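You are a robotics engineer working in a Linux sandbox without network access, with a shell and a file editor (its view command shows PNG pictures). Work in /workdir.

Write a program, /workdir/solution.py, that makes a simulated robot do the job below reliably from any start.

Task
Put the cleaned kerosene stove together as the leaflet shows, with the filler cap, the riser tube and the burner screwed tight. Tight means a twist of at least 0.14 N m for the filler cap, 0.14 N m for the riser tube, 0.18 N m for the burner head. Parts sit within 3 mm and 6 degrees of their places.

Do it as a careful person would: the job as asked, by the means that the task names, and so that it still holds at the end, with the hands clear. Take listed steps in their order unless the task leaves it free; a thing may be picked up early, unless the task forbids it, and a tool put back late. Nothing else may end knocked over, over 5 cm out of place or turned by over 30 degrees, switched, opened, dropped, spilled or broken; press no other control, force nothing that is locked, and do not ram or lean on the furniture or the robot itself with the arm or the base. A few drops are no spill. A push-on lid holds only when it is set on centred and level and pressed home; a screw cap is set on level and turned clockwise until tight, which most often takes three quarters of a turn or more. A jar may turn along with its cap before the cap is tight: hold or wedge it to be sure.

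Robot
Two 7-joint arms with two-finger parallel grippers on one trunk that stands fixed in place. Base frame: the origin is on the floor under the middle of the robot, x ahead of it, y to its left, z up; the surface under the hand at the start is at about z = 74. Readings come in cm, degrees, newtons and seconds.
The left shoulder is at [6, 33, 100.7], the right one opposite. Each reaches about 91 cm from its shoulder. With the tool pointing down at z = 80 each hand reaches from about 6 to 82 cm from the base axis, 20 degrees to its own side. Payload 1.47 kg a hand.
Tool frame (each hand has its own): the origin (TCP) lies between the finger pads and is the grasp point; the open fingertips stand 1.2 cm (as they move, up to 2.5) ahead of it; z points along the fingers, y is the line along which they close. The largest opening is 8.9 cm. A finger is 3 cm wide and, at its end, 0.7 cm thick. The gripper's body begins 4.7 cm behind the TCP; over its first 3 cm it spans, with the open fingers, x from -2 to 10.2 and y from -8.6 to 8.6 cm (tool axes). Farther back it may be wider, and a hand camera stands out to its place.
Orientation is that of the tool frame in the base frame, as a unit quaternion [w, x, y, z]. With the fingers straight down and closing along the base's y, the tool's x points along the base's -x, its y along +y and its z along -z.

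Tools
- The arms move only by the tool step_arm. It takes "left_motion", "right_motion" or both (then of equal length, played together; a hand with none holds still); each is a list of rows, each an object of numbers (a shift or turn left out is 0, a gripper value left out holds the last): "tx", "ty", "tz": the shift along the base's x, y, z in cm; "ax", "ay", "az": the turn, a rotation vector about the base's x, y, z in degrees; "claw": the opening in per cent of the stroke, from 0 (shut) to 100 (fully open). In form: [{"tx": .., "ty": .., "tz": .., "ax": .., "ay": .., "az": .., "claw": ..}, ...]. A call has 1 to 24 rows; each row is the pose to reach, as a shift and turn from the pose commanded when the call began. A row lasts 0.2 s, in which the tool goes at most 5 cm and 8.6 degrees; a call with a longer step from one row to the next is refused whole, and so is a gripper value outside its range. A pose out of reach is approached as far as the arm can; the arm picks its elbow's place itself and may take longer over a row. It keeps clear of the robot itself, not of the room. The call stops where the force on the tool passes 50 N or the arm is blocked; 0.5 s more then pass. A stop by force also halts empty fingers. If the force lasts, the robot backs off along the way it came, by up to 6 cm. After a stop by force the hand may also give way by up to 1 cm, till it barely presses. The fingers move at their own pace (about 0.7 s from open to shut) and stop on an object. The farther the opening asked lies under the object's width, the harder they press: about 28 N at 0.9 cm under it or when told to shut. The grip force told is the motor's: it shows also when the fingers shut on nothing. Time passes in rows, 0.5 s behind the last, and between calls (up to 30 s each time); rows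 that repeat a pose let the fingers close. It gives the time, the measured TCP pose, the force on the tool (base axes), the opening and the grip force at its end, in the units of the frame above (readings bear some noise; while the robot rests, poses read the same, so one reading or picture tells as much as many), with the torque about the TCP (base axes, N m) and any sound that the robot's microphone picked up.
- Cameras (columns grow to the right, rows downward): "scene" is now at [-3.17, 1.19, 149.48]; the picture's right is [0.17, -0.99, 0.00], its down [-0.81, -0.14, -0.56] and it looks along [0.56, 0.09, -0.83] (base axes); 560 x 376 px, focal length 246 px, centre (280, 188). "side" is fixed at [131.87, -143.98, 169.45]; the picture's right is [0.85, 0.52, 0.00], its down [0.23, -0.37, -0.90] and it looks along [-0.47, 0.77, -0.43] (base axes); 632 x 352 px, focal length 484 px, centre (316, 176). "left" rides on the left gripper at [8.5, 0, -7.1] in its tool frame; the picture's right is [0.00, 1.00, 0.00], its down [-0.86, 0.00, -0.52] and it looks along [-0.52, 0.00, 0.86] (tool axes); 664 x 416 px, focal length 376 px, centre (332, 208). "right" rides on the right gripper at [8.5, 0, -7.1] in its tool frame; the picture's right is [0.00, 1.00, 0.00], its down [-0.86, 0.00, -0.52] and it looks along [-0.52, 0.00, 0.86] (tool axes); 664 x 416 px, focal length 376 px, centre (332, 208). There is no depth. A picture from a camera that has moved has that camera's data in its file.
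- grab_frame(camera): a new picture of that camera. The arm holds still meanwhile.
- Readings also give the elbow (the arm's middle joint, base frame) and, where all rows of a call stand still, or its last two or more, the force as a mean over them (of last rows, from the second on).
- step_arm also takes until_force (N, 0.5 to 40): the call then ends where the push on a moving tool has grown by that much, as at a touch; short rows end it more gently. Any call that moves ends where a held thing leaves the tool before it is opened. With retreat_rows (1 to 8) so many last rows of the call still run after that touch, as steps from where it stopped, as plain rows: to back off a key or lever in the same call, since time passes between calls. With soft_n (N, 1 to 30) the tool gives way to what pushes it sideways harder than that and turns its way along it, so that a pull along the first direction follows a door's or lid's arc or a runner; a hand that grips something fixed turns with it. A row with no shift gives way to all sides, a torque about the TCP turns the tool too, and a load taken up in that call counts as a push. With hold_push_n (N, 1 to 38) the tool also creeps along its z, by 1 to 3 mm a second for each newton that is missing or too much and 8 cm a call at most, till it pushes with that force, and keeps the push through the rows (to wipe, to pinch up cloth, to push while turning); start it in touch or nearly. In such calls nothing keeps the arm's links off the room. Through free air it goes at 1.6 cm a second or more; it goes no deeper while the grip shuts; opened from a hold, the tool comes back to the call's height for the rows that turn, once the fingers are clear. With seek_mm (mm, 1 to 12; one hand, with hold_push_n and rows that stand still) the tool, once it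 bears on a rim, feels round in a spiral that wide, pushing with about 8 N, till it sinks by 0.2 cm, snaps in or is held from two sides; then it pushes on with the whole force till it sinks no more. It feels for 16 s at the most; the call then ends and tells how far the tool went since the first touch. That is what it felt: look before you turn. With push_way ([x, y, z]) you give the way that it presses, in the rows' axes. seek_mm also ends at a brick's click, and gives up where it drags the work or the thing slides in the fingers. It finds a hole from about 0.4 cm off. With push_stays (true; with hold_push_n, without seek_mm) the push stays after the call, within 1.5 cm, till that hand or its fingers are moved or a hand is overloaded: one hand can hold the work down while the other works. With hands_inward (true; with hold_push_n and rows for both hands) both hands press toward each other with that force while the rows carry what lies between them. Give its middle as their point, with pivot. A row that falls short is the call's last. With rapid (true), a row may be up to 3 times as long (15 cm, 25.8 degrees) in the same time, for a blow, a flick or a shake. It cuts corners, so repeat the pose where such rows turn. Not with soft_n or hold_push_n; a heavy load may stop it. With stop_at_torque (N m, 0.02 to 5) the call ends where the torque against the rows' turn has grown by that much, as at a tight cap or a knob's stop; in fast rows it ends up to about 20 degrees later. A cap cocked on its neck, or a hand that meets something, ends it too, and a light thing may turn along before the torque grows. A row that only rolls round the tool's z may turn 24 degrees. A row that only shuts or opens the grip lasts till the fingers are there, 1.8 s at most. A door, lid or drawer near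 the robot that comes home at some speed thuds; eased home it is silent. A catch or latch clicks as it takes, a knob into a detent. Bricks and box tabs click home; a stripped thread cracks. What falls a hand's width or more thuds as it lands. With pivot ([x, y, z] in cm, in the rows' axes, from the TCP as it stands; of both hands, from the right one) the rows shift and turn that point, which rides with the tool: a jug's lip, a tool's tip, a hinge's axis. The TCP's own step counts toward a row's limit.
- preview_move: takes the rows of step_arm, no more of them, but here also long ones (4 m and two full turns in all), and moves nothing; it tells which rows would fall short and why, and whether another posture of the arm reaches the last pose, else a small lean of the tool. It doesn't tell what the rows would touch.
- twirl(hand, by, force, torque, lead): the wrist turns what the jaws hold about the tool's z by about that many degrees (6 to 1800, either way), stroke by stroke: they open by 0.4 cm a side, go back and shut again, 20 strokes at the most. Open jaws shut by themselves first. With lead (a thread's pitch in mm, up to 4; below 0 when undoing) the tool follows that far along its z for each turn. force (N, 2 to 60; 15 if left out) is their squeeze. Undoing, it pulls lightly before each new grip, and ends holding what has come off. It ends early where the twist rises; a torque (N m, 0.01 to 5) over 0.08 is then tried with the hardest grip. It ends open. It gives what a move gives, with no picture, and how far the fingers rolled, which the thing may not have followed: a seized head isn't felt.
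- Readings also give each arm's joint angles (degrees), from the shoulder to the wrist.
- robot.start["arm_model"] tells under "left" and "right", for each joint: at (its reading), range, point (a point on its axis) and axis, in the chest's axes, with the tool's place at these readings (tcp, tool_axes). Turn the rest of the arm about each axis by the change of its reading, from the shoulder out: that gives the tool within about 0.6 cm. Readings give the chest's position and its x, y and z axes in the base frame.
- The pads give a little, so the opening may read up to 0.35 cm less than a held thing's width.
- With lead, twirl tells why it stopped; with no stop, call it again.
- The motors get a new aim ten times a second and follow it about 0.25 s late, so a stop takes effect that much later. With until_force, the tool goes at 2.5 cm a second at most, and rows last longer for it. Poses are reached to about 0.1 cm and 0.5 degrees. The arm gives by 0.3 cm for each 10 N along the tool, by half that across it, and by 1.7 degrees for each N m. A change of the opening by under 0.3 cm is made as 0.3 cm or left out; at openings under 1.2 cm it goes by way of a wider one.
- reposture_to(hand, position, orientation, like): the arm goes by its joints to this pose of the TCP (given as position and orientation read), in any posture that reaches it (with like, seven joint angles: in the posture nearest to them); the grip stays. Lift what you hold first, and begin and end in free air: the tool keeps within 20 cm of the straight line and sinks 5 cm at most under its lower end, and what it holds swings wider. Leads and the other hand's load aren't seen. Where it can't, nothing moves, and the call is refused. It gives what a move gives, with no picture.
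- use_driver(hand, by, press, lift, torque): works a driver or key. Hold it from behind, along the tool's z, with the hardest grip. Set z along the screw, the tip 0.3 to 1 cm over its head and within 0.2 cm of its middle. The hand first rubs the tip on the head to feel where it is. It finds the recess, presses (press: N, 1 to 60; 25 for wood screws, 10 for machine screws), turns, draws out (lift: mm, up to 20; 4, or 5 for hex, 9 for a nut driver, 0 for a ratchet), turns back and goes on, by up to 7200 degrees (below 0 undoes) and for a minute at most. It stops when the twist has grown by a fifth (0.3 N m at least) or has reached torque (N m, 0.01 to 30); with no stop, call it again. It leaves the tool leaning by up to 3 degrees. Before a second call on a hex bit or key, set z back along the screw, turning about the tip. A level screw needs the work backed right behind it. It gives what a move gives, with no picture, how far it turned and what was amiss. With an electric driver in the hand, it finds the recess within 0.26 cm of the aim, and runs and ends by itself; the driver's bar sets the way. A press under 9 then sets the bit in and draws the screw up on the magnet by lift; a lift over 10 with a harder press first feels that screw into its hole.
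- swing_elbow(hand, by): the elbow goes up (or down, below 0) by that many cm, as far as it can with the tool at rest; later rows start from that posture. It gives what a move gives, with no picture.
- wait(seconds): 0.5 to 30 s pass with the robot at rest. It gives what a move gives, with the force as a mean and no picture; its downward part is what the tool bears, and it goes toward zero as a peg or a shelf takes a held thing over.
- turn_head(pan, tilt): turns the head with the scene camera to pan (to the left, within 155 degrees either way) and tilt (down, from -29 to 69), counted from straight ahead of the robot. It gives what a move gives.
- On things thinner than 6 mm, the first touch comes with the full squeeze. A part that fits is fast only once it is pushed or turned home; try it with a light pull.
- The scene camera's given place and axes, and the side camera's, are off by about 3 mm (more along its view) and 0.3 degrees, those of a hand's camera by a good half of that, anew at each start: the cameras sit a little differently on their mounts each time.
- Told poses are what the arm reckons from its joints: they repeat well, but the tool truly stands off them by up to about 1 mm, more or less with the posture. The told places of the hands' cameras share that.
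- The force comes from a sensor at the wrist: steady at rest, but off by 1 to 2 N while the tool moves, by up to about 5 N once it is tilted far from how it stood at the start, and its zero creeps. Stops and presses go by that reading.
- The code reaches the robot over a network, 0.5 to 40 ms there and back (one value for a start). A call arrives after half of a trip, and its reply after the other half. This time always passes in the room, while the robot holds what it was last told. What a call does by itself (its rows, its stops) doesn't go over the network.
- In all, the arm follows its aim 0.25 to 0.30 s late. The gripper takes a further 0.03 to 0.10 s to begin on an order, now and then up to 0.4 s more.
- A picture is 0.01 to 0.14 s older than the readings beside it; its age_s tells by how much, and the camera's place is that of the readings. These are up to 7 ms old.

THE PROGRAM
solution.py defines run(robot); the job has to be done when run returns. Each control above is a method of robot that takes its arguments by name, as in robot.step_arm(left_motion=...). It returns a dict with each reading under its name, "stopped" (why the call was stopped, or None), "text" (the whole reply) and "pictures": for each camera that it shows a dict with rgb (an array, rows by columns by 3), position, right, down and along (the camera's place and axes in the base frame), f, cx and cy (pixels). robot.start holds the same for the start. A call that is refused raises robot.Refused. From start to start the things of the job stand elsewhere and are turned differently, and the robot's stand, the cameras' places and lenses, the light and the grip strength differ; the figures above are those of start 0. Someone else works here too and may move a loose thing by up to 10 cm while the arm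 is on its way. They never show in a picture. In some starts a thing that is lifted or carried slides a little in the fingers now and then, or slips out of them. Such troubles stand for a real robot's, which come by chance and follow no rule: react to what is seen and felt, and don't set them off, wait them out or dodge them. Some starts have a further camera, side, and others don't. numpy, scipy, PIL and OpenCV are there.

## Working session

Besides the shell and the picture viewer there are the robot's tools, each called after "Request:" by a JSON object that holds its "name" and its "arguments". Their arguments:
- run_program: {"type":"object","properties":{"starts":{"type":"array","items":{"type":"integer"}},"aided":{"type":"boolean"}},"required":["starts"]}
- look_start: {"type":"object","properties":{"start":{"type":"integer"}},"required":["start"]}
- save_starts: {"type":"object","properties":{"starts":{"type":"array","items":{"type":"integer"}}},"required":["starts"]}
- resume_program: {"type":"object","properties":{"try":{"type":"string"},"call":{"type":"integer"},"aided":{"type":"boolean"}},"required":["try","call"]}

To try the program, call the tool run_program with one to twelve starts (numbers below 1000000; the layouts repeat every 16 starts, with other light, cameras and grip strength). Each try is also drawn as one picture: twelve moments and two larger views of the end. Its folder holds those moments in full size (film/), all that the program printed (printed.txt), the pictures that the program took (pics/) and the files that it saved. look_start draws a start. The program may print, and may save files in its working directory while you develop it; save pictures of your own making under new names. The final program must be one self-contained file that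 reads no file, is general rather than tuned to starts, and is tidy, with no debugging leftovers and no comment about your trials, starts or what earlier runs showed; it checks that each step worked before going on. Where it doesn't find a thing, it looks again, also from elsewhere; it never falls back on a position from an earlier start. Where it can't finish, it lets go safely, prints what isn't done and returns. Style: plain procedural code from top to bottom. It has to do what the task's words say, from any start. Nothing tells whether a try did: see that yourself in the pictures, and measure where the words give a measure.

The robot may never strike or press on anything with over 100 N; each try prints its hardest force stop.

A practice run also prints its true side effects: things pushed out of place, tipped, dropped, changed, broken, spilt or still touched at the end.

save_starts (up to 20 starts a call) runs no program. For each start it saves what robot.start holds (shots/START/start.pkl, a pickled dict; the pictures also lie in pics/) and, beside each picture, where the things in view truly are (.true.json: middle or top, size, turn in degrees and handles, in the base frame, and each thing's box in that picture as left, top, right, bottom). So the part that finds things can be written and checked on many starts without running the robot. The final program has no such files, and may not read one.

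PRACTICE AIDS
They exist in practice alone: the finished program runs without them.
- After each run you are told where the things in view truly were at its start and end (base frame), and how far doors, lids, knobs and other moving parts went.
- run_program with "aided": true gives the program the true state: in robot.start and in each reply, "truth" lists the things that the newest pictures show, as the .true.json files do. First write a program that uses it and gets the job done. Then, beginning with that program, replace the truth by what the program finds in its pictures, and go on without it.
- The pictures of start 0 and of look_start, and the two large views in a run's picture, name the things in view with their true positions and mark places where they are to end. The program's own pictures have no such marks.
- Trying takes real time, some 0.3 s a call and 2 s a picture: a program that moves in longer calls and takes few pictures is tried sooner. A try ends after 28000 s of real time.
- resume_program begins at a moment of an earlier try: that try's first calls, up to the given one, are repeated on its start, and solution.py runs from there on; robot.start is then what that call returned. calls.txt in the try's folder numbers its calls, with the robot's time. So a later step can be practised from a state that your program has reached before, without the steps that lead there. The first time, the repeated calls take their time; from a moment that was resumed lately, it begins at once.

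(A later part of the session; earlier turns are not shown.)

Request:
{"name": "run_program", "arguments": {"starts": [2,8,7,11,10,12]}}

```text
start 2: the program ran to its end; ended at 282 s after 146 calls; force stops 0; side effects: none; picture: runs/022_start2/film.png
truly, at the start (base frame, cm): stove tank middle [47.4, 9.6, 79.4], turned -101.0 degrees; spirit cup middle [33.5, -20.0, 75.4], turned -90.0 degrees; flame ring middle [46.3, -6.6, 75.5], turned -74.0 degrees; flame cap middle [40.3, -22.9, 75.9], turned 136.0 degrees; pump plunger middle [42.2, 36.2, 78.4], turned 59.0 degrees; stove leg middle [37.5, 29.7, 84.3], turned -84.0 degrees; stove leg middle [43.0, 30.3, 84.3], turned -84.0 degrees; stove leg middle [48.4, 30.8, 84.3], turned -84.0 degrees; pan ring middle [54.0, -20.0, 76.1], turned -90.0 degrees; filler cap middle [41.0, -29.0, 75.6], turned -90.0 degrees; riser tube middle [33.5, -28.5, 77.1], turned -90.0 degrees; burner head middle [37.7, -11.4, 77.2], turned 28.0 degrees; burner parts board middle [46.5, -20.0, 74.8], turned -90.0 degrees; leg rack middle [45.7, 32.6, 75.9], turned -84.0 degrees
truly, at the end (base frame, cm): stove tank middle [47.4, 9.6, 79.4], turned -101.0 degrees; spirit cup middle [33.5, -20.0, 75.4], turned -90.0 degrees; flame ring middle [46.3, -6.6, 75.5], turned -74.0 degrees; flame cap middle [40.3, -22.9, 75.9], turned 136.0 degrees; pump plunger middle [42.2, 36.2, 78.4], turned 58.0 degrees; stove leg middle [45.1, 16.8, 85.1], turned 109.0 degrees; stove leg middle [54.8, 8.1, 85.1], turned -11.0 degrees; stove leg middle [42.6, 4.0, 85.1], turned -131.0 degrees; pan ring middle [47.5, 9.6, 93.8], turned -59.0 degrees; filler cap middle [41.0, -29.0, 75.6], turned -90.0 degrees;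 riser tube middle [33.5, -28.5, 77.1], turned -90.0 degrees; burner head middle [37.7, -11.4, 77.2], turned 28.0 degrees
The stove is put together.

start 8: the program ran to its end; ended at 290 s after 147 calls; force stops 0; side effects: none; picture: runs/022_start8/film.png
truly, at the start (base frame, cm): stove tank middle [47.5, 14.3, 79.4], turned -102.0 degrees; spirit cup middle [32.5, -16.0, 75.4], turned 77.0 degrees; flame ring middle [42.0, -7.5, 75.7], turned -90.0 degrees; flame cap middle [39.1, -17.5, 75.9], turned 88.0 degrees; pump plunger middle [57.4, 48.2, 77.6], turned -157.0 degrees; stove leg middle [40.1, 34.9, 84.3], turned -91.0 degrees; stove leg middle [45.6, 34.7, 84.3], turned -91.0 degrees; stove leg middle [51.1, 34.6, 84.3], turned -91.0 degrees; pan ring middle [54.0, -15.0, 76.1], turned -90.0 degrees; filler cap middle [40.2, -22.9, 75.6], turned -123.0 degrees; riser tube middle [33.5, -23.5, 77.1], turned -90.0 degrees; burner head middle [30.6, -6.6, 77.2], turned 73.0 degrees; leg rack middle [48.7, 36.7, 75.9], turned -91.0 degrees; burner parts board middle [46.5, -15.0, 74.8], turned -90.0 degrees; yellow school t-shirt middle [77.9, 27.0, 77.5], its own corners (two of the hem, then the upper outer ends) [[69.8, 27.5, 74.2], [77.4, 29.3, 74.1], [79.5, 17.2, 74.1], [71.8, 34.3, 74.3]], the middle of its top edge [87.1, 21.7, 74.2], 17% lying open
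truly, at the end (base frame, cm): stove tank middle [47.5, 14.3, 79.4], turned -102.0 degrees; spirit cup middle [32.5, -16.0, 75.4], turned 77.0 degrees; flame ring middle [42.0, -7.5, 75.7], turned -90.0 degrees; flame cap middle [39.1, -17.5, 75.9], turned 88.0 degrees; pump plunger middle [57.4, 48.2, 77.6], turned -157.0 degrees; stove leg middle [45.2, 21.5, 85.1], turned 108.0 degrees; stove leg middle [54.7, 12.8, 85.1], turned -12.0 degrees; stove leg middle [42.4, 8.6, 85.1], turned -132.0 degrees; pan ring middle [47.4, 14.6, 93.8], turned -62.0 degrees; filler cap middle [40.2, -22.9, 75.6], turned -123.0 degrees; riser tube middle [33.5, -23.5, 77.1], turned -90.0 degrees; burner head middle [30.6, -6.6, 77.2], turned 73.0 degrees
The stove is put together.

start 7: the program ran to its end; ended at 294 s after 144 calls; force stops 0; side effects: none; picture: runs/022_start7/film.png
truly, at the start (base frame, cm): stove tank middle [58.4, 12.7, 79.4], turned 13.0 degrees; spirit cup middle [43.5, -15.0, 75.4], turned -90.0 degrees; flame ring middle [52.0, -7.5, 75.7], turned -90.0 degrees; flame cap middle [50.9, -18.4, 75.9], turned -28.0 degrees; pump plunger middle [59.7, 42.4, 78.4], turned 118.0 degrees; stove leg middle [48.2, 35.6, 84.3], turned -91.0 degrees; stove leg middle [53.7, 35.5, 84.3], turned -91.0 degrees; stove leg middle [59.2, 35.5, 84.3], turned -91.0 degrees; pan ring middle [64.0, -15.0, 76.1], turned -90.0 degrees; filler cap middle [52.1, -25.7, 75.6], turned -5.0 degrees; riser tube middle [47.0, -26.2, 76.1], turned -24.0 degrees; burner head middle [43.5, -6.5, 77.2], turned -90.0 degrees; leg rack middle [56.7, 37.5, 75.9], turned -91.0 degrees; burner parts board middle [56.5, -15.0, 74.8], turned -90.0 degrees
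truly, at the end (base frame, cm): stove tank middle [58.4, 12.7, 79.4], turned 13.0 degrees; spirit cup middle [43.5, -15.0, 75.4], turned -90.0 degrees; flame ring middle [52.0, -7.5, 75.7], turned -90.0 degrees; flame cap middle [50.9, -18.4, 75.9], turned -28.0 degrees; pump plunger middle [59.8, 42.4, 78.4], turned 118.0 degrees; stove leg middle [52.9, 7.6, 85.1], turned -137.0 degrees; stove leg middle [56.7, 19.8, 85.1], turned 103.0 degrees; stove leg middle [65.6, 10.5, 85.1], turned -17.0 degrees; pan ring middle [58.6, 12.6, 93.8], turned -48.0 degrees; filler cap middle [52.1, -25.7, 75.6], turned -5.0 degrees; riser tube middle [47.0, -26.2, 76.1], turned -24.0 degrees; burner head middle [43.5, -6.5, 77.2], turned -90.0 degrees
The stove is put together.

start 11: the program ran to its end; ended at 292 s after 145 calls; force stops 0; side effects: none; picture: runs/022_start11/film.png
truly, at the start (base frame, cm): stove tank middle [34.9, 11.3, 79.4], turned -89.0 degrees; spirit cup middle [26.6, -22.5, 75.4], turned -13.0 degrees; flame ring middle [37.0, -12.5, 75.7], turned -90.0 degrees; flame cap middle [35.2, -22.6, 75.9], turned -49.0 degrees; pump plunger middle [57.6, 41.0, 75.1], turned -80.0 degrees; stove leg middle [33.8, 30.2, 84.3], turned -86.0 degrees; stove leg middle [39.3, 30.6, 84.3], turned -86.0 degrees; stove leg middle [44.8, 30.9, 84.3], turned -86.0 degrees; pan ring middle [49.0, -20.0, 76.1], turned -90.0 degrees; filler cap middle [36.0, -31.1, 75.6], turned 150.0 degrees; riser tube middle [29.3, -29.2, 76.1], turned 29.0 degrees; burner head middle [45.0, -4.3, 76.1], turned -132.0 degrees; burner parts board middle [41.5, -20.0, 74.8], turned -90.0 degrees; leg rack middle [42.2, 32.8, 75.9], turned -86.0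 degrees
truly, at the end (base frame, cm): stove tank middle [34.9, 11.2, 79.4], turned -88.0 degrees; spirit cup middle [26.6, -22.5, 75.4], turned -13.0 degrees; flame ring middle [37.0, -12.5, 75.7], turned -90.0 degrees; flame cap middle [35.2, -22.6, 75.9], turned -49.0 degrees; pump plunger middle [57.6, 41.0, 75.1], turned -80.0 degrees; stove leg middle [31.0, 17.7, 85.1], turned 122.0 degrees; stove leg middle [42.3, 11.4, 85.1], turned 2.0 degrees; stove leg middle [31.3, 4.6, 85.1], turned -118.0 degrees; pan ring middle [35.0, 11.3, 93.8], turned -37.0 degrees; filler cap middle [36.0, -31.1, 75.6], turned 150.0 degrees; riser tube middle [29.3, -29.2, 76.1], turned 29.0 degrees; burner head middle [45.0, -4.3, 76.1], turned -132.0 degrees
The stove is put together.

start 10: the program ran to its end; ended at 289 s after 143 calls; force stops 0; side effects: none; picture: runs/022_start10/film.png
truly, at the start (base frame, cm): stove tank middle [53.4, 9.7, 79.4], turned 0.0 degrees; spirit cup middle [38.5, -20.0, 75.4], turned -90.0 degrees; flame ring middle [48.6, -6.4, 75.5], turned -173.0 degrees; flame cap middle [46.0, -21.0, 75.9], turned -90.0 degrees; pump plunger middle [61.7, 45.0, 77.6], turned -49.0 degrees; stove leg middle [43.5, 29.1, 84.3], turned -89.0 degrees; stove leg middle [49.0, 29.3, 84.3], turned -89.0 degrees; stove leg middle [54.5, 29.4, 84.3], turned -89.0 degrees; pan ring middle [59.0, -20.0, 76.1], turned -90.0 degrees; filler cap middle [43.1, -32.0, 75.6], turned 89.0 degrees; riser tube middle [39.2, -26.1, 76.1], turned 32.0 degrees; burner head middle [36.3, -10.2, 77.2], turned 79.0 degrees; leg rack middle [51.9, 31.3, 75.9], turned -89.0 degrees; burner parts board middle [51.5, -20.0, 74.8], turned -90.0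 degrees
truly, at the end (base frame, cm): stove tank middle [53.4, 9.7, 79.4], turned 0.0 degrees; spirit cup middle [38.5, -20.0, 75.4], turned -90.0 degrees; flame ring middle [48.6, -6.4, 75.5], turned -173.0 degrees; flame cap middle [46.0, -21.0, 75.9], turned -90.0 degrees; pump plunger middle [61.7, 45.0, 77.6], turned -49.0 degrees; stove leg middle [47.0, 5.9, 85.1], turned -150.0 degrees; stove leg middle [53.2, 17.2, 85.1], turned 90.0 degrees; stove leg middle [59.9, 5.9, 85.1], turned -30.0 degrees; pan ring middle [53.4, 9.7, 93.8], turned -66.0 degrees; filler cap middle [43.1, -32.0, 75.6], turned 89.0 degrees; riser tube middle [39.2, -26.1, 76.1], turned 32.0 degrees; burner head middle [36.3, -10.2, 77.2], turned 79.0 degrees
The stove is put together.

start 12: the program ran to its end; ended at 290 s after 143 calls; force stops 0; side effects: none; picture: runs/022_start12/film.png
truly, at the start (base frame, cm): stove tank middle [44.9, 11.2, 79.4], turned -6.0 degrees; spirit cup middle [38.5, -15.0, 75.4], turned -90.0 degrees; flame ring middle [64.6, -1.3, 75.4], turned 172.0 degrees; flame cap middle [45.6, -15.0, 75.9], turned 154.0 degrees; pump plunger middle [64.4, 49.3, 77.6], turned -57.0 degrees; stove leg middle [44.6, 32.1, 84.3], turned -86.0 degrees; stove leg middle [50.1, 32.5, 84.3], turned -86.0 degrees; stove leg middle [55.5, 32.9, 84.3], turned -86.0 degrees; pan ring middle [59.0, -15.0, 76.1], turned -90.0 degrees; filler cap middle [46.0, -24.0, 75.6], turned -90.0 degrees; riser tube middle [38.5, -23.5, 77.1], turned -90.0 degrees; burner head middle [36.8, -6.9, 77.2], turned -109.0 degrees; leg rack middle [52.9, 34.8, 75.9], turned -86.0 degrees; burner parts board middle [51.5, -15.0, 74.8], turned -90.0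 degrees
truly, at the end (base frame, cm): stove tank middle [44.9, 11.2, 79.4], turned -6.0 degrees; spirit cup middle [38.5, -15.0, 75.4], turned -90.0 degrees; flame ring middle [64.6, -1.3, 75.4], turned 172.0 degrees; flame cap middle [45.6, -15.0, 75.9], turned 154.0 degrees; pump plunger middle [64.4, 49.3, 77.6], turned -57.0 degrees; stove leg middle [38.1, 8.2, 85.1], turned -156.0 degrees; stove leg middle [45.9, 18.6, 85.1], turned 84.0 degrees; stove leg middle [51.0, 6.8, 85.1], turned -36.0 degrees; pan ring middle [45.2, 11.3, 93.8], turned -48.0 degrees; filler cap middle [46.0, -24.0, 75.6], turned -90.0 degrees; riser tube middle [38.5, -23.5, 77.1], turned -90.0 degrees; burner head middle [36.8, -6.9, 77.2], turned -109.0 degrees
The stove is put together.
```

View /workdir/runs/022_start10/film.png

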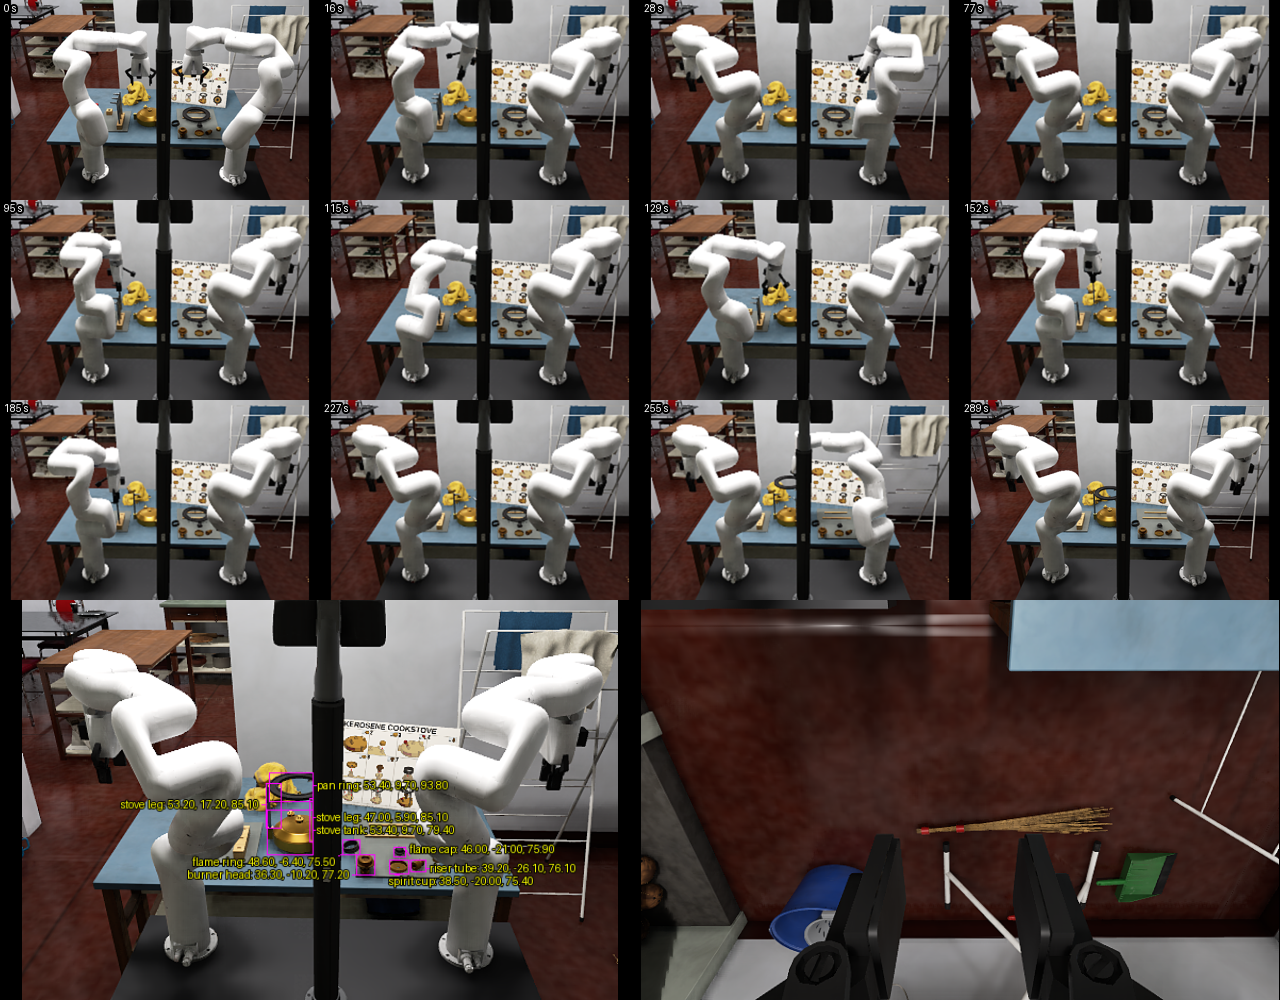

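```bash
cd /workdir && cat src/00_head.py src/10_geom.py src/20_shapes.py src/30_fit.py
```

```text
"""Puts the kerosene stove together in the order of its leaflet.

The hand cameras are calibrated on the fingers. Every part is found by fitting
its shape to the edges in their pictures: before it is taken, in the fingers,
and again where it has been put.
"""
from collections import Counter
from itertools import islice

import cv2
import numpy as np
from scipy import ndimage
from scipy.spatial import Delaunay, cKDTree
from scipy.spatial.transform import Rotation


STATE = {}   # the robot, its last reply, and what is known about each hand
POSES = {}   # where each thing was last seen
# ------------------------------------------------------------------ geometry
# Lengths are in cm and angles in degrees. A pose is a 4 x 4 matrix.

X, Y, Z = np.eye(3)


def unit(v):
    return np.asarray(v, float) / max(np.linalg.norm(v), 1e-12)


def rot(axis, degrees):
    return cv2.Rodrigues(unit(axis) * np.radians(degrees))[0]


def rotvec(R):
    return np.degrees(Rotation.from_matrix(R).as_rotvec())


def frame(R=np.eye(3), p=(0, 0, 0)):
    T = np.eye(4)
    T[:3, :3], T[:3, 3] = R, p
    return T


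def shift(*p):
    return frame(p=np.ravel(p))


def turn(axis, degrees):
    return frame(rot(axis, degrees))


def apply(T, points):
    return np.asarray(points, float) @ T[:3, :3].T + T[:3, 3]


def angle(a, b):
    return np.degrees(np.arccos(np.clip(unit(a) @ unit(b), -1, 1)))


def heading(v):
    return np.degrees(np.arctan2(v[1], v[0]))


def swing(a, b):
    """The shortest rotation that takes direction a to direction b."""
    axis = np.cross(a, b)
    if np.linalg.norm(axis) < 1e-9:
        axis = np.cross(a, [0.6, 0.8, 0.01])
    return rot(axis, angle(a, b))


def lathe(profile, T=np.eye(4), n=36):
    """A solid of revolution about z from a closed, anticlockwise (r, z) outline."""
    r, z = np.array(profile, float).T
    a = 2 * np.pi * np.arange(n) / n
    V = np.stack([np.outer(r, np.cos(a)), np.outer(r, np.sin(a)), np.outer(z, np.ones(n))], -1)
    F = []
    for i in range(len(r)):
        j = (i + 1) % len(r)
        for k in range(n):
            m = (k + 1) % n
            if r[i] > 0:
                F.append((i * n + k, i * n + m, j * n + m * (r[j] > 0)))
            if r[j] > 0:
                F.append((i * n + k * (r[i] > 0), j * n + m, j * n + k))
    return apply(T, V.reshape(-1, 3)), np.array(F)


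def prism(outline, y0, y1, T=np.eye(4)):
    """A convex, anticlockwise (x, z) outline, drawn out from y0 to y1."""
    n = len(outline)
    V = [(x, y, z) for y in sorted((y0, y1)) for x, z in outline]
    F = [f for i in range(1, n - 1) for f in ((0, i, i + 1), (n, n + i + 1, n + i))]
    F += [f for i in range(n) for j in [(i + 1) % n] for f in ((i, n + i, n + j), (i, n + j, j))]
    return apply(T, V), np.array(F)


def box(x0, x1, y0, y1, z0, z1, T=np.eye(4)):
    return prism([(x0, z0), (x1, z0), (x1, z1), (x0, z1)], y0, y1, T)


def mesh(*solids):
    """Joins solids and lists their edges, each with the two faces that meet there."""
    starts = np.cumsum([0] + [len(v) for v, _ in solids])
    V = np.vstack([v for v, _ in solids])
    F = np.vstack([f + s for (_, f), s in zip(solids, starts)])
    N = np.cross(V[F[:, 1]] - V[F[:, 0]], V[F[:, 2]] - V[F[:, 0]])
    N /= np.linalg.norm(N, axis=1)[:, None] + 1e-12
    owner = {(f[i], f[(i + 1) % 3]): k for k, f in enumerate(F.tolist()) for i in range(3)}
    E = np.array([(i, j, k, owner[j, i]) for (i, j), k in owner.items() if i < j])
    bend = (N[E[:, 2]] * N[E[:, 3]]).sum(1)
    keep = bend < 0.99999
    return {'V': V, 'F': F, 'N': N, 'E': E[keep], 'sharp': bend[keep] < 0.8}



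def surface(shape, spacing):
    """Points all over a mesh, about spacing apart."""
    corners = shape['V'][shape['F']]
    area = np.linalg.norm(np.cross(corners[:, 1] - corners[:, 0], corners[:, 2] - corners[:, 0]), axis=1)
    chance = np.random.default_rng(0)
    faces = chance.choice(len(area), int(4 * area.sum() / spacing ** 2), p=area / area.sum())
    points = np.r_[shape['V'], (chance.dirichlet([1, 1, 1], len(faces))[:, None] @ corners[faces])[:, 0]]
    return points[np.unique(np.round(points / spacing), axis=0, return_index=True)[1]]
# -------------------------------------------------------------------- shapes
# A part's origin is the middle of its foot and its z points up as it is mounted.

TABLE = 74.0
PLATE = 0.8
LEGS = ('first leg', 'second leg', 'third leg')

PROFILES = {
    'filler cap': [(0.55, 0), (1.42, 0), (1.42, 1.4), (0.9, 1.52), (0, 1.6), (0, 1.2), (0.55, 1.2)],
    'pump plunger': [(0, 0), (0.69, 0), (0.69, 0.85), (0.27, 0.85), (0.27, 2.57), (0.4, 2.57), (0.68, 2.97),
                     (0.68, 3.96), (1.13, 3.96), (1.13, 4.57), (0.27, 4.57), (0.27, 5.57), (0.78, 5.57),
                     (1.19, 5.87), (1.19, 7.0), (0.76, 7.27), (0, 7.28)],
    'riser tube': [(0.55, 0), (1.32, 0), (1.32, 1.8), (0.68, 2.2), (0.68, 3.0), (1.07, 3.19), (1.07, 3.4),
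                   (0.37, 3.4), (0.37, 4.54), (0.27, 4.69), (0, 4.69), (0, 1.2), (0.55, 1.2)],
    'spirit cup': [(0.45, 0), (2.69, 0), (2.69, 1.2), (2.5, 1.2), (2.5, 0.16), (0.45, 0.16)],
    'burner head': [(0.4, 0), (1.29, 0), (1.29, 0.4), (0.9, 0.72), (0.9, 1.35), (1.7, 2.1), (1.7, 3.2), (2.68, 3.2),
                    (2.68, 3.5), (2.09, 3.5), (2.09, 4.68), (1.89, 4.9), (1.25, 4.9), (1.12, 4.75), (1.12, 3.65),
                    (0, 3.65), (0, 1.0), (0.4, 1.0)],
    'flame ring': [(2.2, 0), (2.49, 0), (2.49, 1.8), (2.2, 1.8)],
    'flame cap': [(0, 0), (1.0, 0), (1.0, 0.7), (1.5, 0.7), (1.69, 1.0), (1.18, 1.23), (1.18, 2.07), (0.94, 2.23),
                  (0, 2.31)],
    'pan ring': [(6.19, 0), (8.89, 0), (8.89, 0.98), (8.39, 0.98), (8.29, 0.72), (6.8, 0.72), (6.7, 0.98), (6.19, 0.98)],
    'tank body': [(0, 0), (7.4, 0), (7.4, 0.6), (8.36, 1.08), (8.36, 4.19), (7.7, 5.08), (5.6, 6.6), (2.8, 7.45), (0, 7.7)],
}

# Places in the tank's frame, whose x points the way of the pump tube.
FILLER_NECK = turn(Z, 120) @ shift(6.0, 0, 7.3)
CENTRE_NECK = shift(0, 0, 8.3)
PUMP_MOUTH = shift(9.2, 0, 9.92) @ turn(Y, 40)
SOCKETS = [turn(Z, a) @ shift(9.3, 0, 5.05) @ turn(Z, 180) for a in (60, 180, 300)]
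RACK_SLOTS = [shift(0, y, PLATE) @ turn(Y, 1.4) for y in (-5.5, 0, 5.5)]


def neck(radius, T):
    return lathe([(0, -1.6), (radius, -1.6), (radius, 0), (0.49, 0), (0.49, 0.86), (0.39, 1.0), (0, 1.0)], T, 24)


def socket(T):
    outer = [(-0.83, -0.6), (1.0, -0.6), (1.0, 0.6), (-0.83, 0.6)]
    inner = [(-0.53, -0.28), (0.53, -0.28), (0.53, 0.28), (-0.53, 0.28)]
    V = [(x, y, z) for ring, z in ((outer, -3.97), (outer, 0), (inner, 0), (inner, -3.97)) for x, y in ring]
    F = []
    for a in range(4):
        for k in range(4):
            b, m = (a + 1) % 4, (k + 1) % 4
            F += [(4 * a + k, 4 * a + m, 4 * b + m), (4 * a + k, 4 * b + m, 4 * b + k)]
    return apply(T, V), np.array(F)


def leg(T=np.eye(4)):
    """The bar, the arm that bears the pan ring (along x) and the horn above it."""
    return [prism(points, -0.24, 0.24, T) for points in (
        [(-0.3, 0), (0.3, 0), (0.49, 0.6), (0.49, 17.67), (-0.49, 17.67), (-0.49, 0.6)],
        [(0.49, 16.5), (3.99, 17.2), (3.99, 17.67), (0.49, 17.67)],
        [(-0.49, 17.67), (0.1, 17.67), (0.1, 18.2), (-0.32, 19.08), (-0.49, 19.08)])]


SOLIDS = {name: [lathe(profile, n=30 if np.max(profile) < 8 else 66)] for name, profile in PROFILES.items()}
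SOLIDS['tank fittings'] = [neck(1.31, CENTRE_NECK), neck(1.21, FILLER_NECK), *map(socket, SOCKETS),
                           lathe([(0, -5), (1.07, -5), (1.07, 0), (0.8, 0), (0.8, -4), (0, -4)], PUMP_MOUTH, 24)]
SOLIDS['tank'] = SOLIDS['tank body'] + SOLIDS['tank fittings']
SOLIDS['leg'] = leg()
SOLIDS['rack blocks'] = [box(-1.59, 1.59, -7.48, 7.48, PLATE, 3.8), box(7.2, 10.8, -12.8, -9.2, PLATE, 3.8)]
SOLIDS['rack'] = SOLIDS['rack blocks'] + [box(-4.95, 12.95, -14.95, 8.95, 0, PLATE)]
SOLIDS['board'] = [box(-17, 17, -12.5, 12.5, 0, PLATE), box(3.5, 4.5, -9, 9, PLATE, 1.6), box(10.5, 11.5, -7, 7, PLATE, 1.6)]
SHAPES = {name: mesh(*solids) for name, solids in SOLIDS.items()}
POINTS = {name: surface(shape, 0.35 if np.ptp(shape['V']) < 10 or name == 'leg' else 0.6) for name, shape in SHAPES.items()}
PLATES = {'board': ((-17, -12.5), (17, 12.5)), 'rack': ((-4.95, -14.95), (12.95, 8.95))}


def kind(name):
    return 'leg' if name in LEGS else name


def fingertip(gap):
    """How far the fingertips stand ahead of the TCP; the linkage swings them on an arc."""
    return np.sqrt(5.5 ** 2 - (gap / 2 - 0.95) ** 2) - 3.0


def rounded(half, z0, z1):
    c = 0.21
    return [(-half, z0), (half, z0), (half, z1 - c), (half - c, z1), (c - half, z1), (-half, z1 - c)]


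def finger_shape(gap):
    tip, y, solids = fingertip(gap), gap / 2, []
    for s in (-1, 1):
        solids += [prism(rounded(1.47, tip - 3.8, tip - 0.128), s * y, s * (y + 0.204)),
                   prism(rounded(1.544, tip - 3.9, tip), s * (y + 0.205), s * (y + 0.696)),
                   box(-0.733, 0.733, s * (y + 0.697), s * (y + 1.396), tip - 3.9, tip - 1.112)]
    return mesh(*solids)


def knuckle_shape(gap):
    tip, y = fingertip(gap), gap / 2
    return mesh(*[box(-1.6, 1.6, s * (y + 0.3), s * (y + 3.2), tip - 7, tip - 3.5) for s in (-1, 1)])


def hand_boxes(gap):
    """Boxes (low corner, high corner) in the tool frame that hold the hand; the first two are the fingertips."""
    tip, y = fingertip(gap), gap / 2
    pairs = [((-1.55, y, tip - 4), (1.55, y + 0.7, tip)), ((-0.8, y, tip - 4), (0.8, y + 1.4, tip - 1.1)),
             ((-1.6, y, tip - 6), (1.6, y + 2.7, tip - 3.1))]
    boxes = [b for lo, hi in pairs for b in ((lo, hi), ((lo[0], -hi[1], lo[2]), (hi[0], -lo[1], hi[2])))]
    wide = max(y + 4.2, 5.6)
    return np.array(boxes + [((-2, -wide, -11), (2, wide, -4.7)), ((-3.9, -4.5, -16), (3.9, 4.5, -7.7)),
                             ((0, -2.6, -11), (10.3, 2.6, -5.6)), ((-4.8, -4.8, -28), (4.8, 4.8, -15))])

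# ------------------------------------------------------- fitting shapes to edges
# A view is a picture with its camera's pose 'T' and with the shapes that may
# hide something in it, 'hiders', as (mesh, pose) pairs.


def project(view, points):
    """Pixels and depths of points."""
    c = (np.asarray(points, float) - view['T'][:3, 3]) @ view['T'][:3, :3]
    depth = np.maximum(c[..., 2], 0.5)
    return view['f'] * c[..., :2] / depth[..., None] + view['centre'], depth


def rays(view, pixels):
    d = (np.asarray(pixels, float) - view['centre']) / view['f']
    return np.concatenate([d, np.ones_like(d[..., :1])], -1) @ view['T'][:3, :3].T


def on_level(view, pixels, z):
    """Where the rays through pixels meet the height z."""
    d, eye = rays(view, pixels), view['T'][:3, 3]
    return eye + d * ((z - eye[2]) / np.minimum(d[..., 2:], -1e-3))


def inside(view, pixels, margin=2):
    h, w = view['rgb'].shape[:2]
    return ((pixels >= margin) & (pixels <= np.array([w, h]) - 1 - margin)).all(-1)


def sample(image, pixels):
    u = np.asarray(pixels, np.float32)
    flat = u.reshape(len(u), -1, 2)
    out = cv2.remap(image, flat, None, cv2.INTER_LINEAR, borderMode=cv2.BORDER_REPLICATE)
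    return out.reshape(u.shape[:-1] + image.shape[2:])


def facing(view, shape, T):
    eye = apply(np.linalg.inv(T), view['T'][:3, 3])
    return ((eye - shape['V'][shape['F'][:, 0]]) * shape['N']).sum(1) > 0


def covered(view, shapes, pixels, depth):
    """Which of the pixels show one of the shapes nearer than the given depth."""
    hit = np.zeros(len(pixels), bool)
    for shape, T in shapes if len(pixels) else ():
        u, d = project(view, apply(T, shape['V']))
        F = shape['F'][facing(view, shape, T)]
        F = F[(u[F].max(1) > pixels.min(0)).all(1) & (u[F].min(1) < pixels.max(0)).all(1) & (d[F].min(1) > 0.5)]
        corners = np.dstack([u[F], np.ones(F.shape)])
        solid = np.abs(np.linalg.det(corners)) > 1e-4
        if solid.any():
            inverse = np.linalg.inv(corners[solid]).transpose(2, 1, 0).astype(np.float32)
            weights = np.c_[pixels, np.ones(len(pixels))].astype(np.float32) @ inverse
            i, j = np.nonzero(weights.min(0) > -1e-4)
            nearness = (weights[:, i, j].T / d[F[solid]][j]).sum(1)
            hit[i[nearness * np.broadcast_to(depth, hit.shape)[i] > 1]] = True
    return hit


def outline(view, shape, T, spacing=3.0, rim=False):
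    """Points on the shape's visible edges, or on its silhouette alone (rim).

    Returns their own coordinates, their pixels, the outward normals, and which lie on a contour.
    """
    front = facing(view, shape, T)
    E = shape['E']
    contour = front[E[:, 2]] != front[E[:, 3]]
    use = contour | (shape['sharp'] & front[E[:, 2]] & (not rim))
    E, contour = E[use], contour[use]
    E = np.where(front[E[:, 2:3]], E, E[:, [1, 0, 3, 2]])
    u, _ = project(view, apply(T, shape['V']))
    along = u[E[:, 1]] - u[E[:, 0]]
    length = np.linalg.norm(along, axis=1) + 1e-9
    ends = np.cumsum(length)
    at = np.arange(spacing / 2, ends[-1], max(spacing, ends[-1] / 1500))
    k = np.searchsorted(ends, at)
    back = ((ends[k] - at) / length[k])[:, None]
    own = shape['V'][E[k, 0]] * back + shape['V'][E[k, 1]] * (1 - back)
    normal = along[k, ::-1] * [-1, 1] / length[k, None]
    pixels, depth = project(view, apply(T, own))
    seen = inside(view, pixels, 3)
    seen[seen] = ~covered(view, [(shape, T)], (pixels + 0.3 * normal * contour[k, None])[seen], depth[seen] - 0.12)
    if rim:
        seen[seen] = ~covered(view, [(shape, T)], (pixels + 1.5 * normal)[seen], 1e3)
    for side in (-2, 2):
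        seen[seen] = ~covered(view, view['hiders'], (pixels + side * normal)[seen], depth[seen])
    return own[seen], pixels[seen], normal[seen], contour[k][seen]


def edge_peaks(view, pixels, normal, reach):
    """Offsets and strengths (0 to 1) of the picture's edges across each point."""
    s = np.arange(-reach - 1, reach + 1.01, 0.5)
    line = pixels[:, None] + normal[:, None] * s[:, None]
    side = normal[:, None, ::-1] * [-1, 1]
    strip = sum(sample(view['rgb'], line + k * side) for k in (-1, 0, 1)) / 3
    step = strip[:, 2:] - strip[:, :-2]
    grey = step.mean(2, keepdims=True)
    slope = np.sqrt(grey[..., 0] ** 2 + ((step - grey) ** 2).sum(2))
    a, b, c = slope[:, :-2], slope[:, 1:-1], slope[:, 2:]
    peak = (b > a) & (b >= c)
    offset = s[2:-2] + np.where(peak, 0.25 * (a - c) / np.minimum(a - 2 * b + c, -1e-6), 0)
    contrast = (b / (3.0 + 0.05 * strip[:, 2:-2].mean(2))) ** 2
    return offset, peak * contrast / (1 + contrast) * np.sqrt(b / (b.max(1, keepdims=True) + 1e-6))


def fit(shape, T, views, spread, reach=(6, 3, 2), prior=None, rim=False):
    """Moves the shape (if None, each view's own) onto the edges in the views.

    spread says how far it may be from the prior pose: cm along and degrees about
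    that pose's own axes. Returns the pose and the share of its edges that are seen.
    """
    prior = T if prior is None else prior
    stiffness = np.diag(1 / np.r_[spread[:3], np.radians(spread[3:])] ** 2)
    support = 0.0
    for far in reach:
        found = []
        for view in views:
            own, pixels, normal, contour = outline(view, shape or view['shape'], T, rim=rim)
            if len(own):
                found.append((view, own, pixels, normal, np.where(contour, 1, 0.5), *edge_peaks(view, pixels, normal, far)))
        if not found:
            return T, 0.0
        for width in np.geomspace(far * 0.6, max(far * 0.2, 0.6), 6):
            away = np.r_[(T[:3, 3] - prior[:3, 3]) @ prior[:3, :3], np.radians(rotvec(prior[:3, :3].T @ T[:3, :3]))]
            A, b, agree, total = stiffness.copy(), -stiffness @ away, 0.0, 0.0
            for view, own, pixels, normal, weight, offset, strength in found:
                P = apply(T, own)
                u, depth = project(view, P)
                miss = offset - ((u - pixels) * normal).sum(1)[:, None]
                w = strength * np.exp(-0.5 * (miss / width) ** 2)
                mass = w.sum(1)
                g = np.c_[view['f'] * normal, -((u - view['centre']) * normal).sum(1)] / depth[:, None]
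                g = g @ view['T'][:3, :3].T
                J = np.c_[g @ prior[:3, :3], np.cross(P - T[:3, 3], g) @ prior[:3, :3]]
                trust = 0.2 * weight / (mass + 0.25)
                A += J.T @ (J * (trust * mass)[:, None])
                b += J.T @ (trust * (w * miss).sum(1))
                agree, total = agree + weight @ w.max(1), total + weight.sum()
            d = np.linalg.solve(A, b)
            T = frame(cv2.Rodrigues(prior[:3, :3] @ d[3:])[0] @ T[:3, :3], T[:3, 3] + prior[:3, :3] @ d[:3])
            support = agree / max(total, 20)
    return T, support
```

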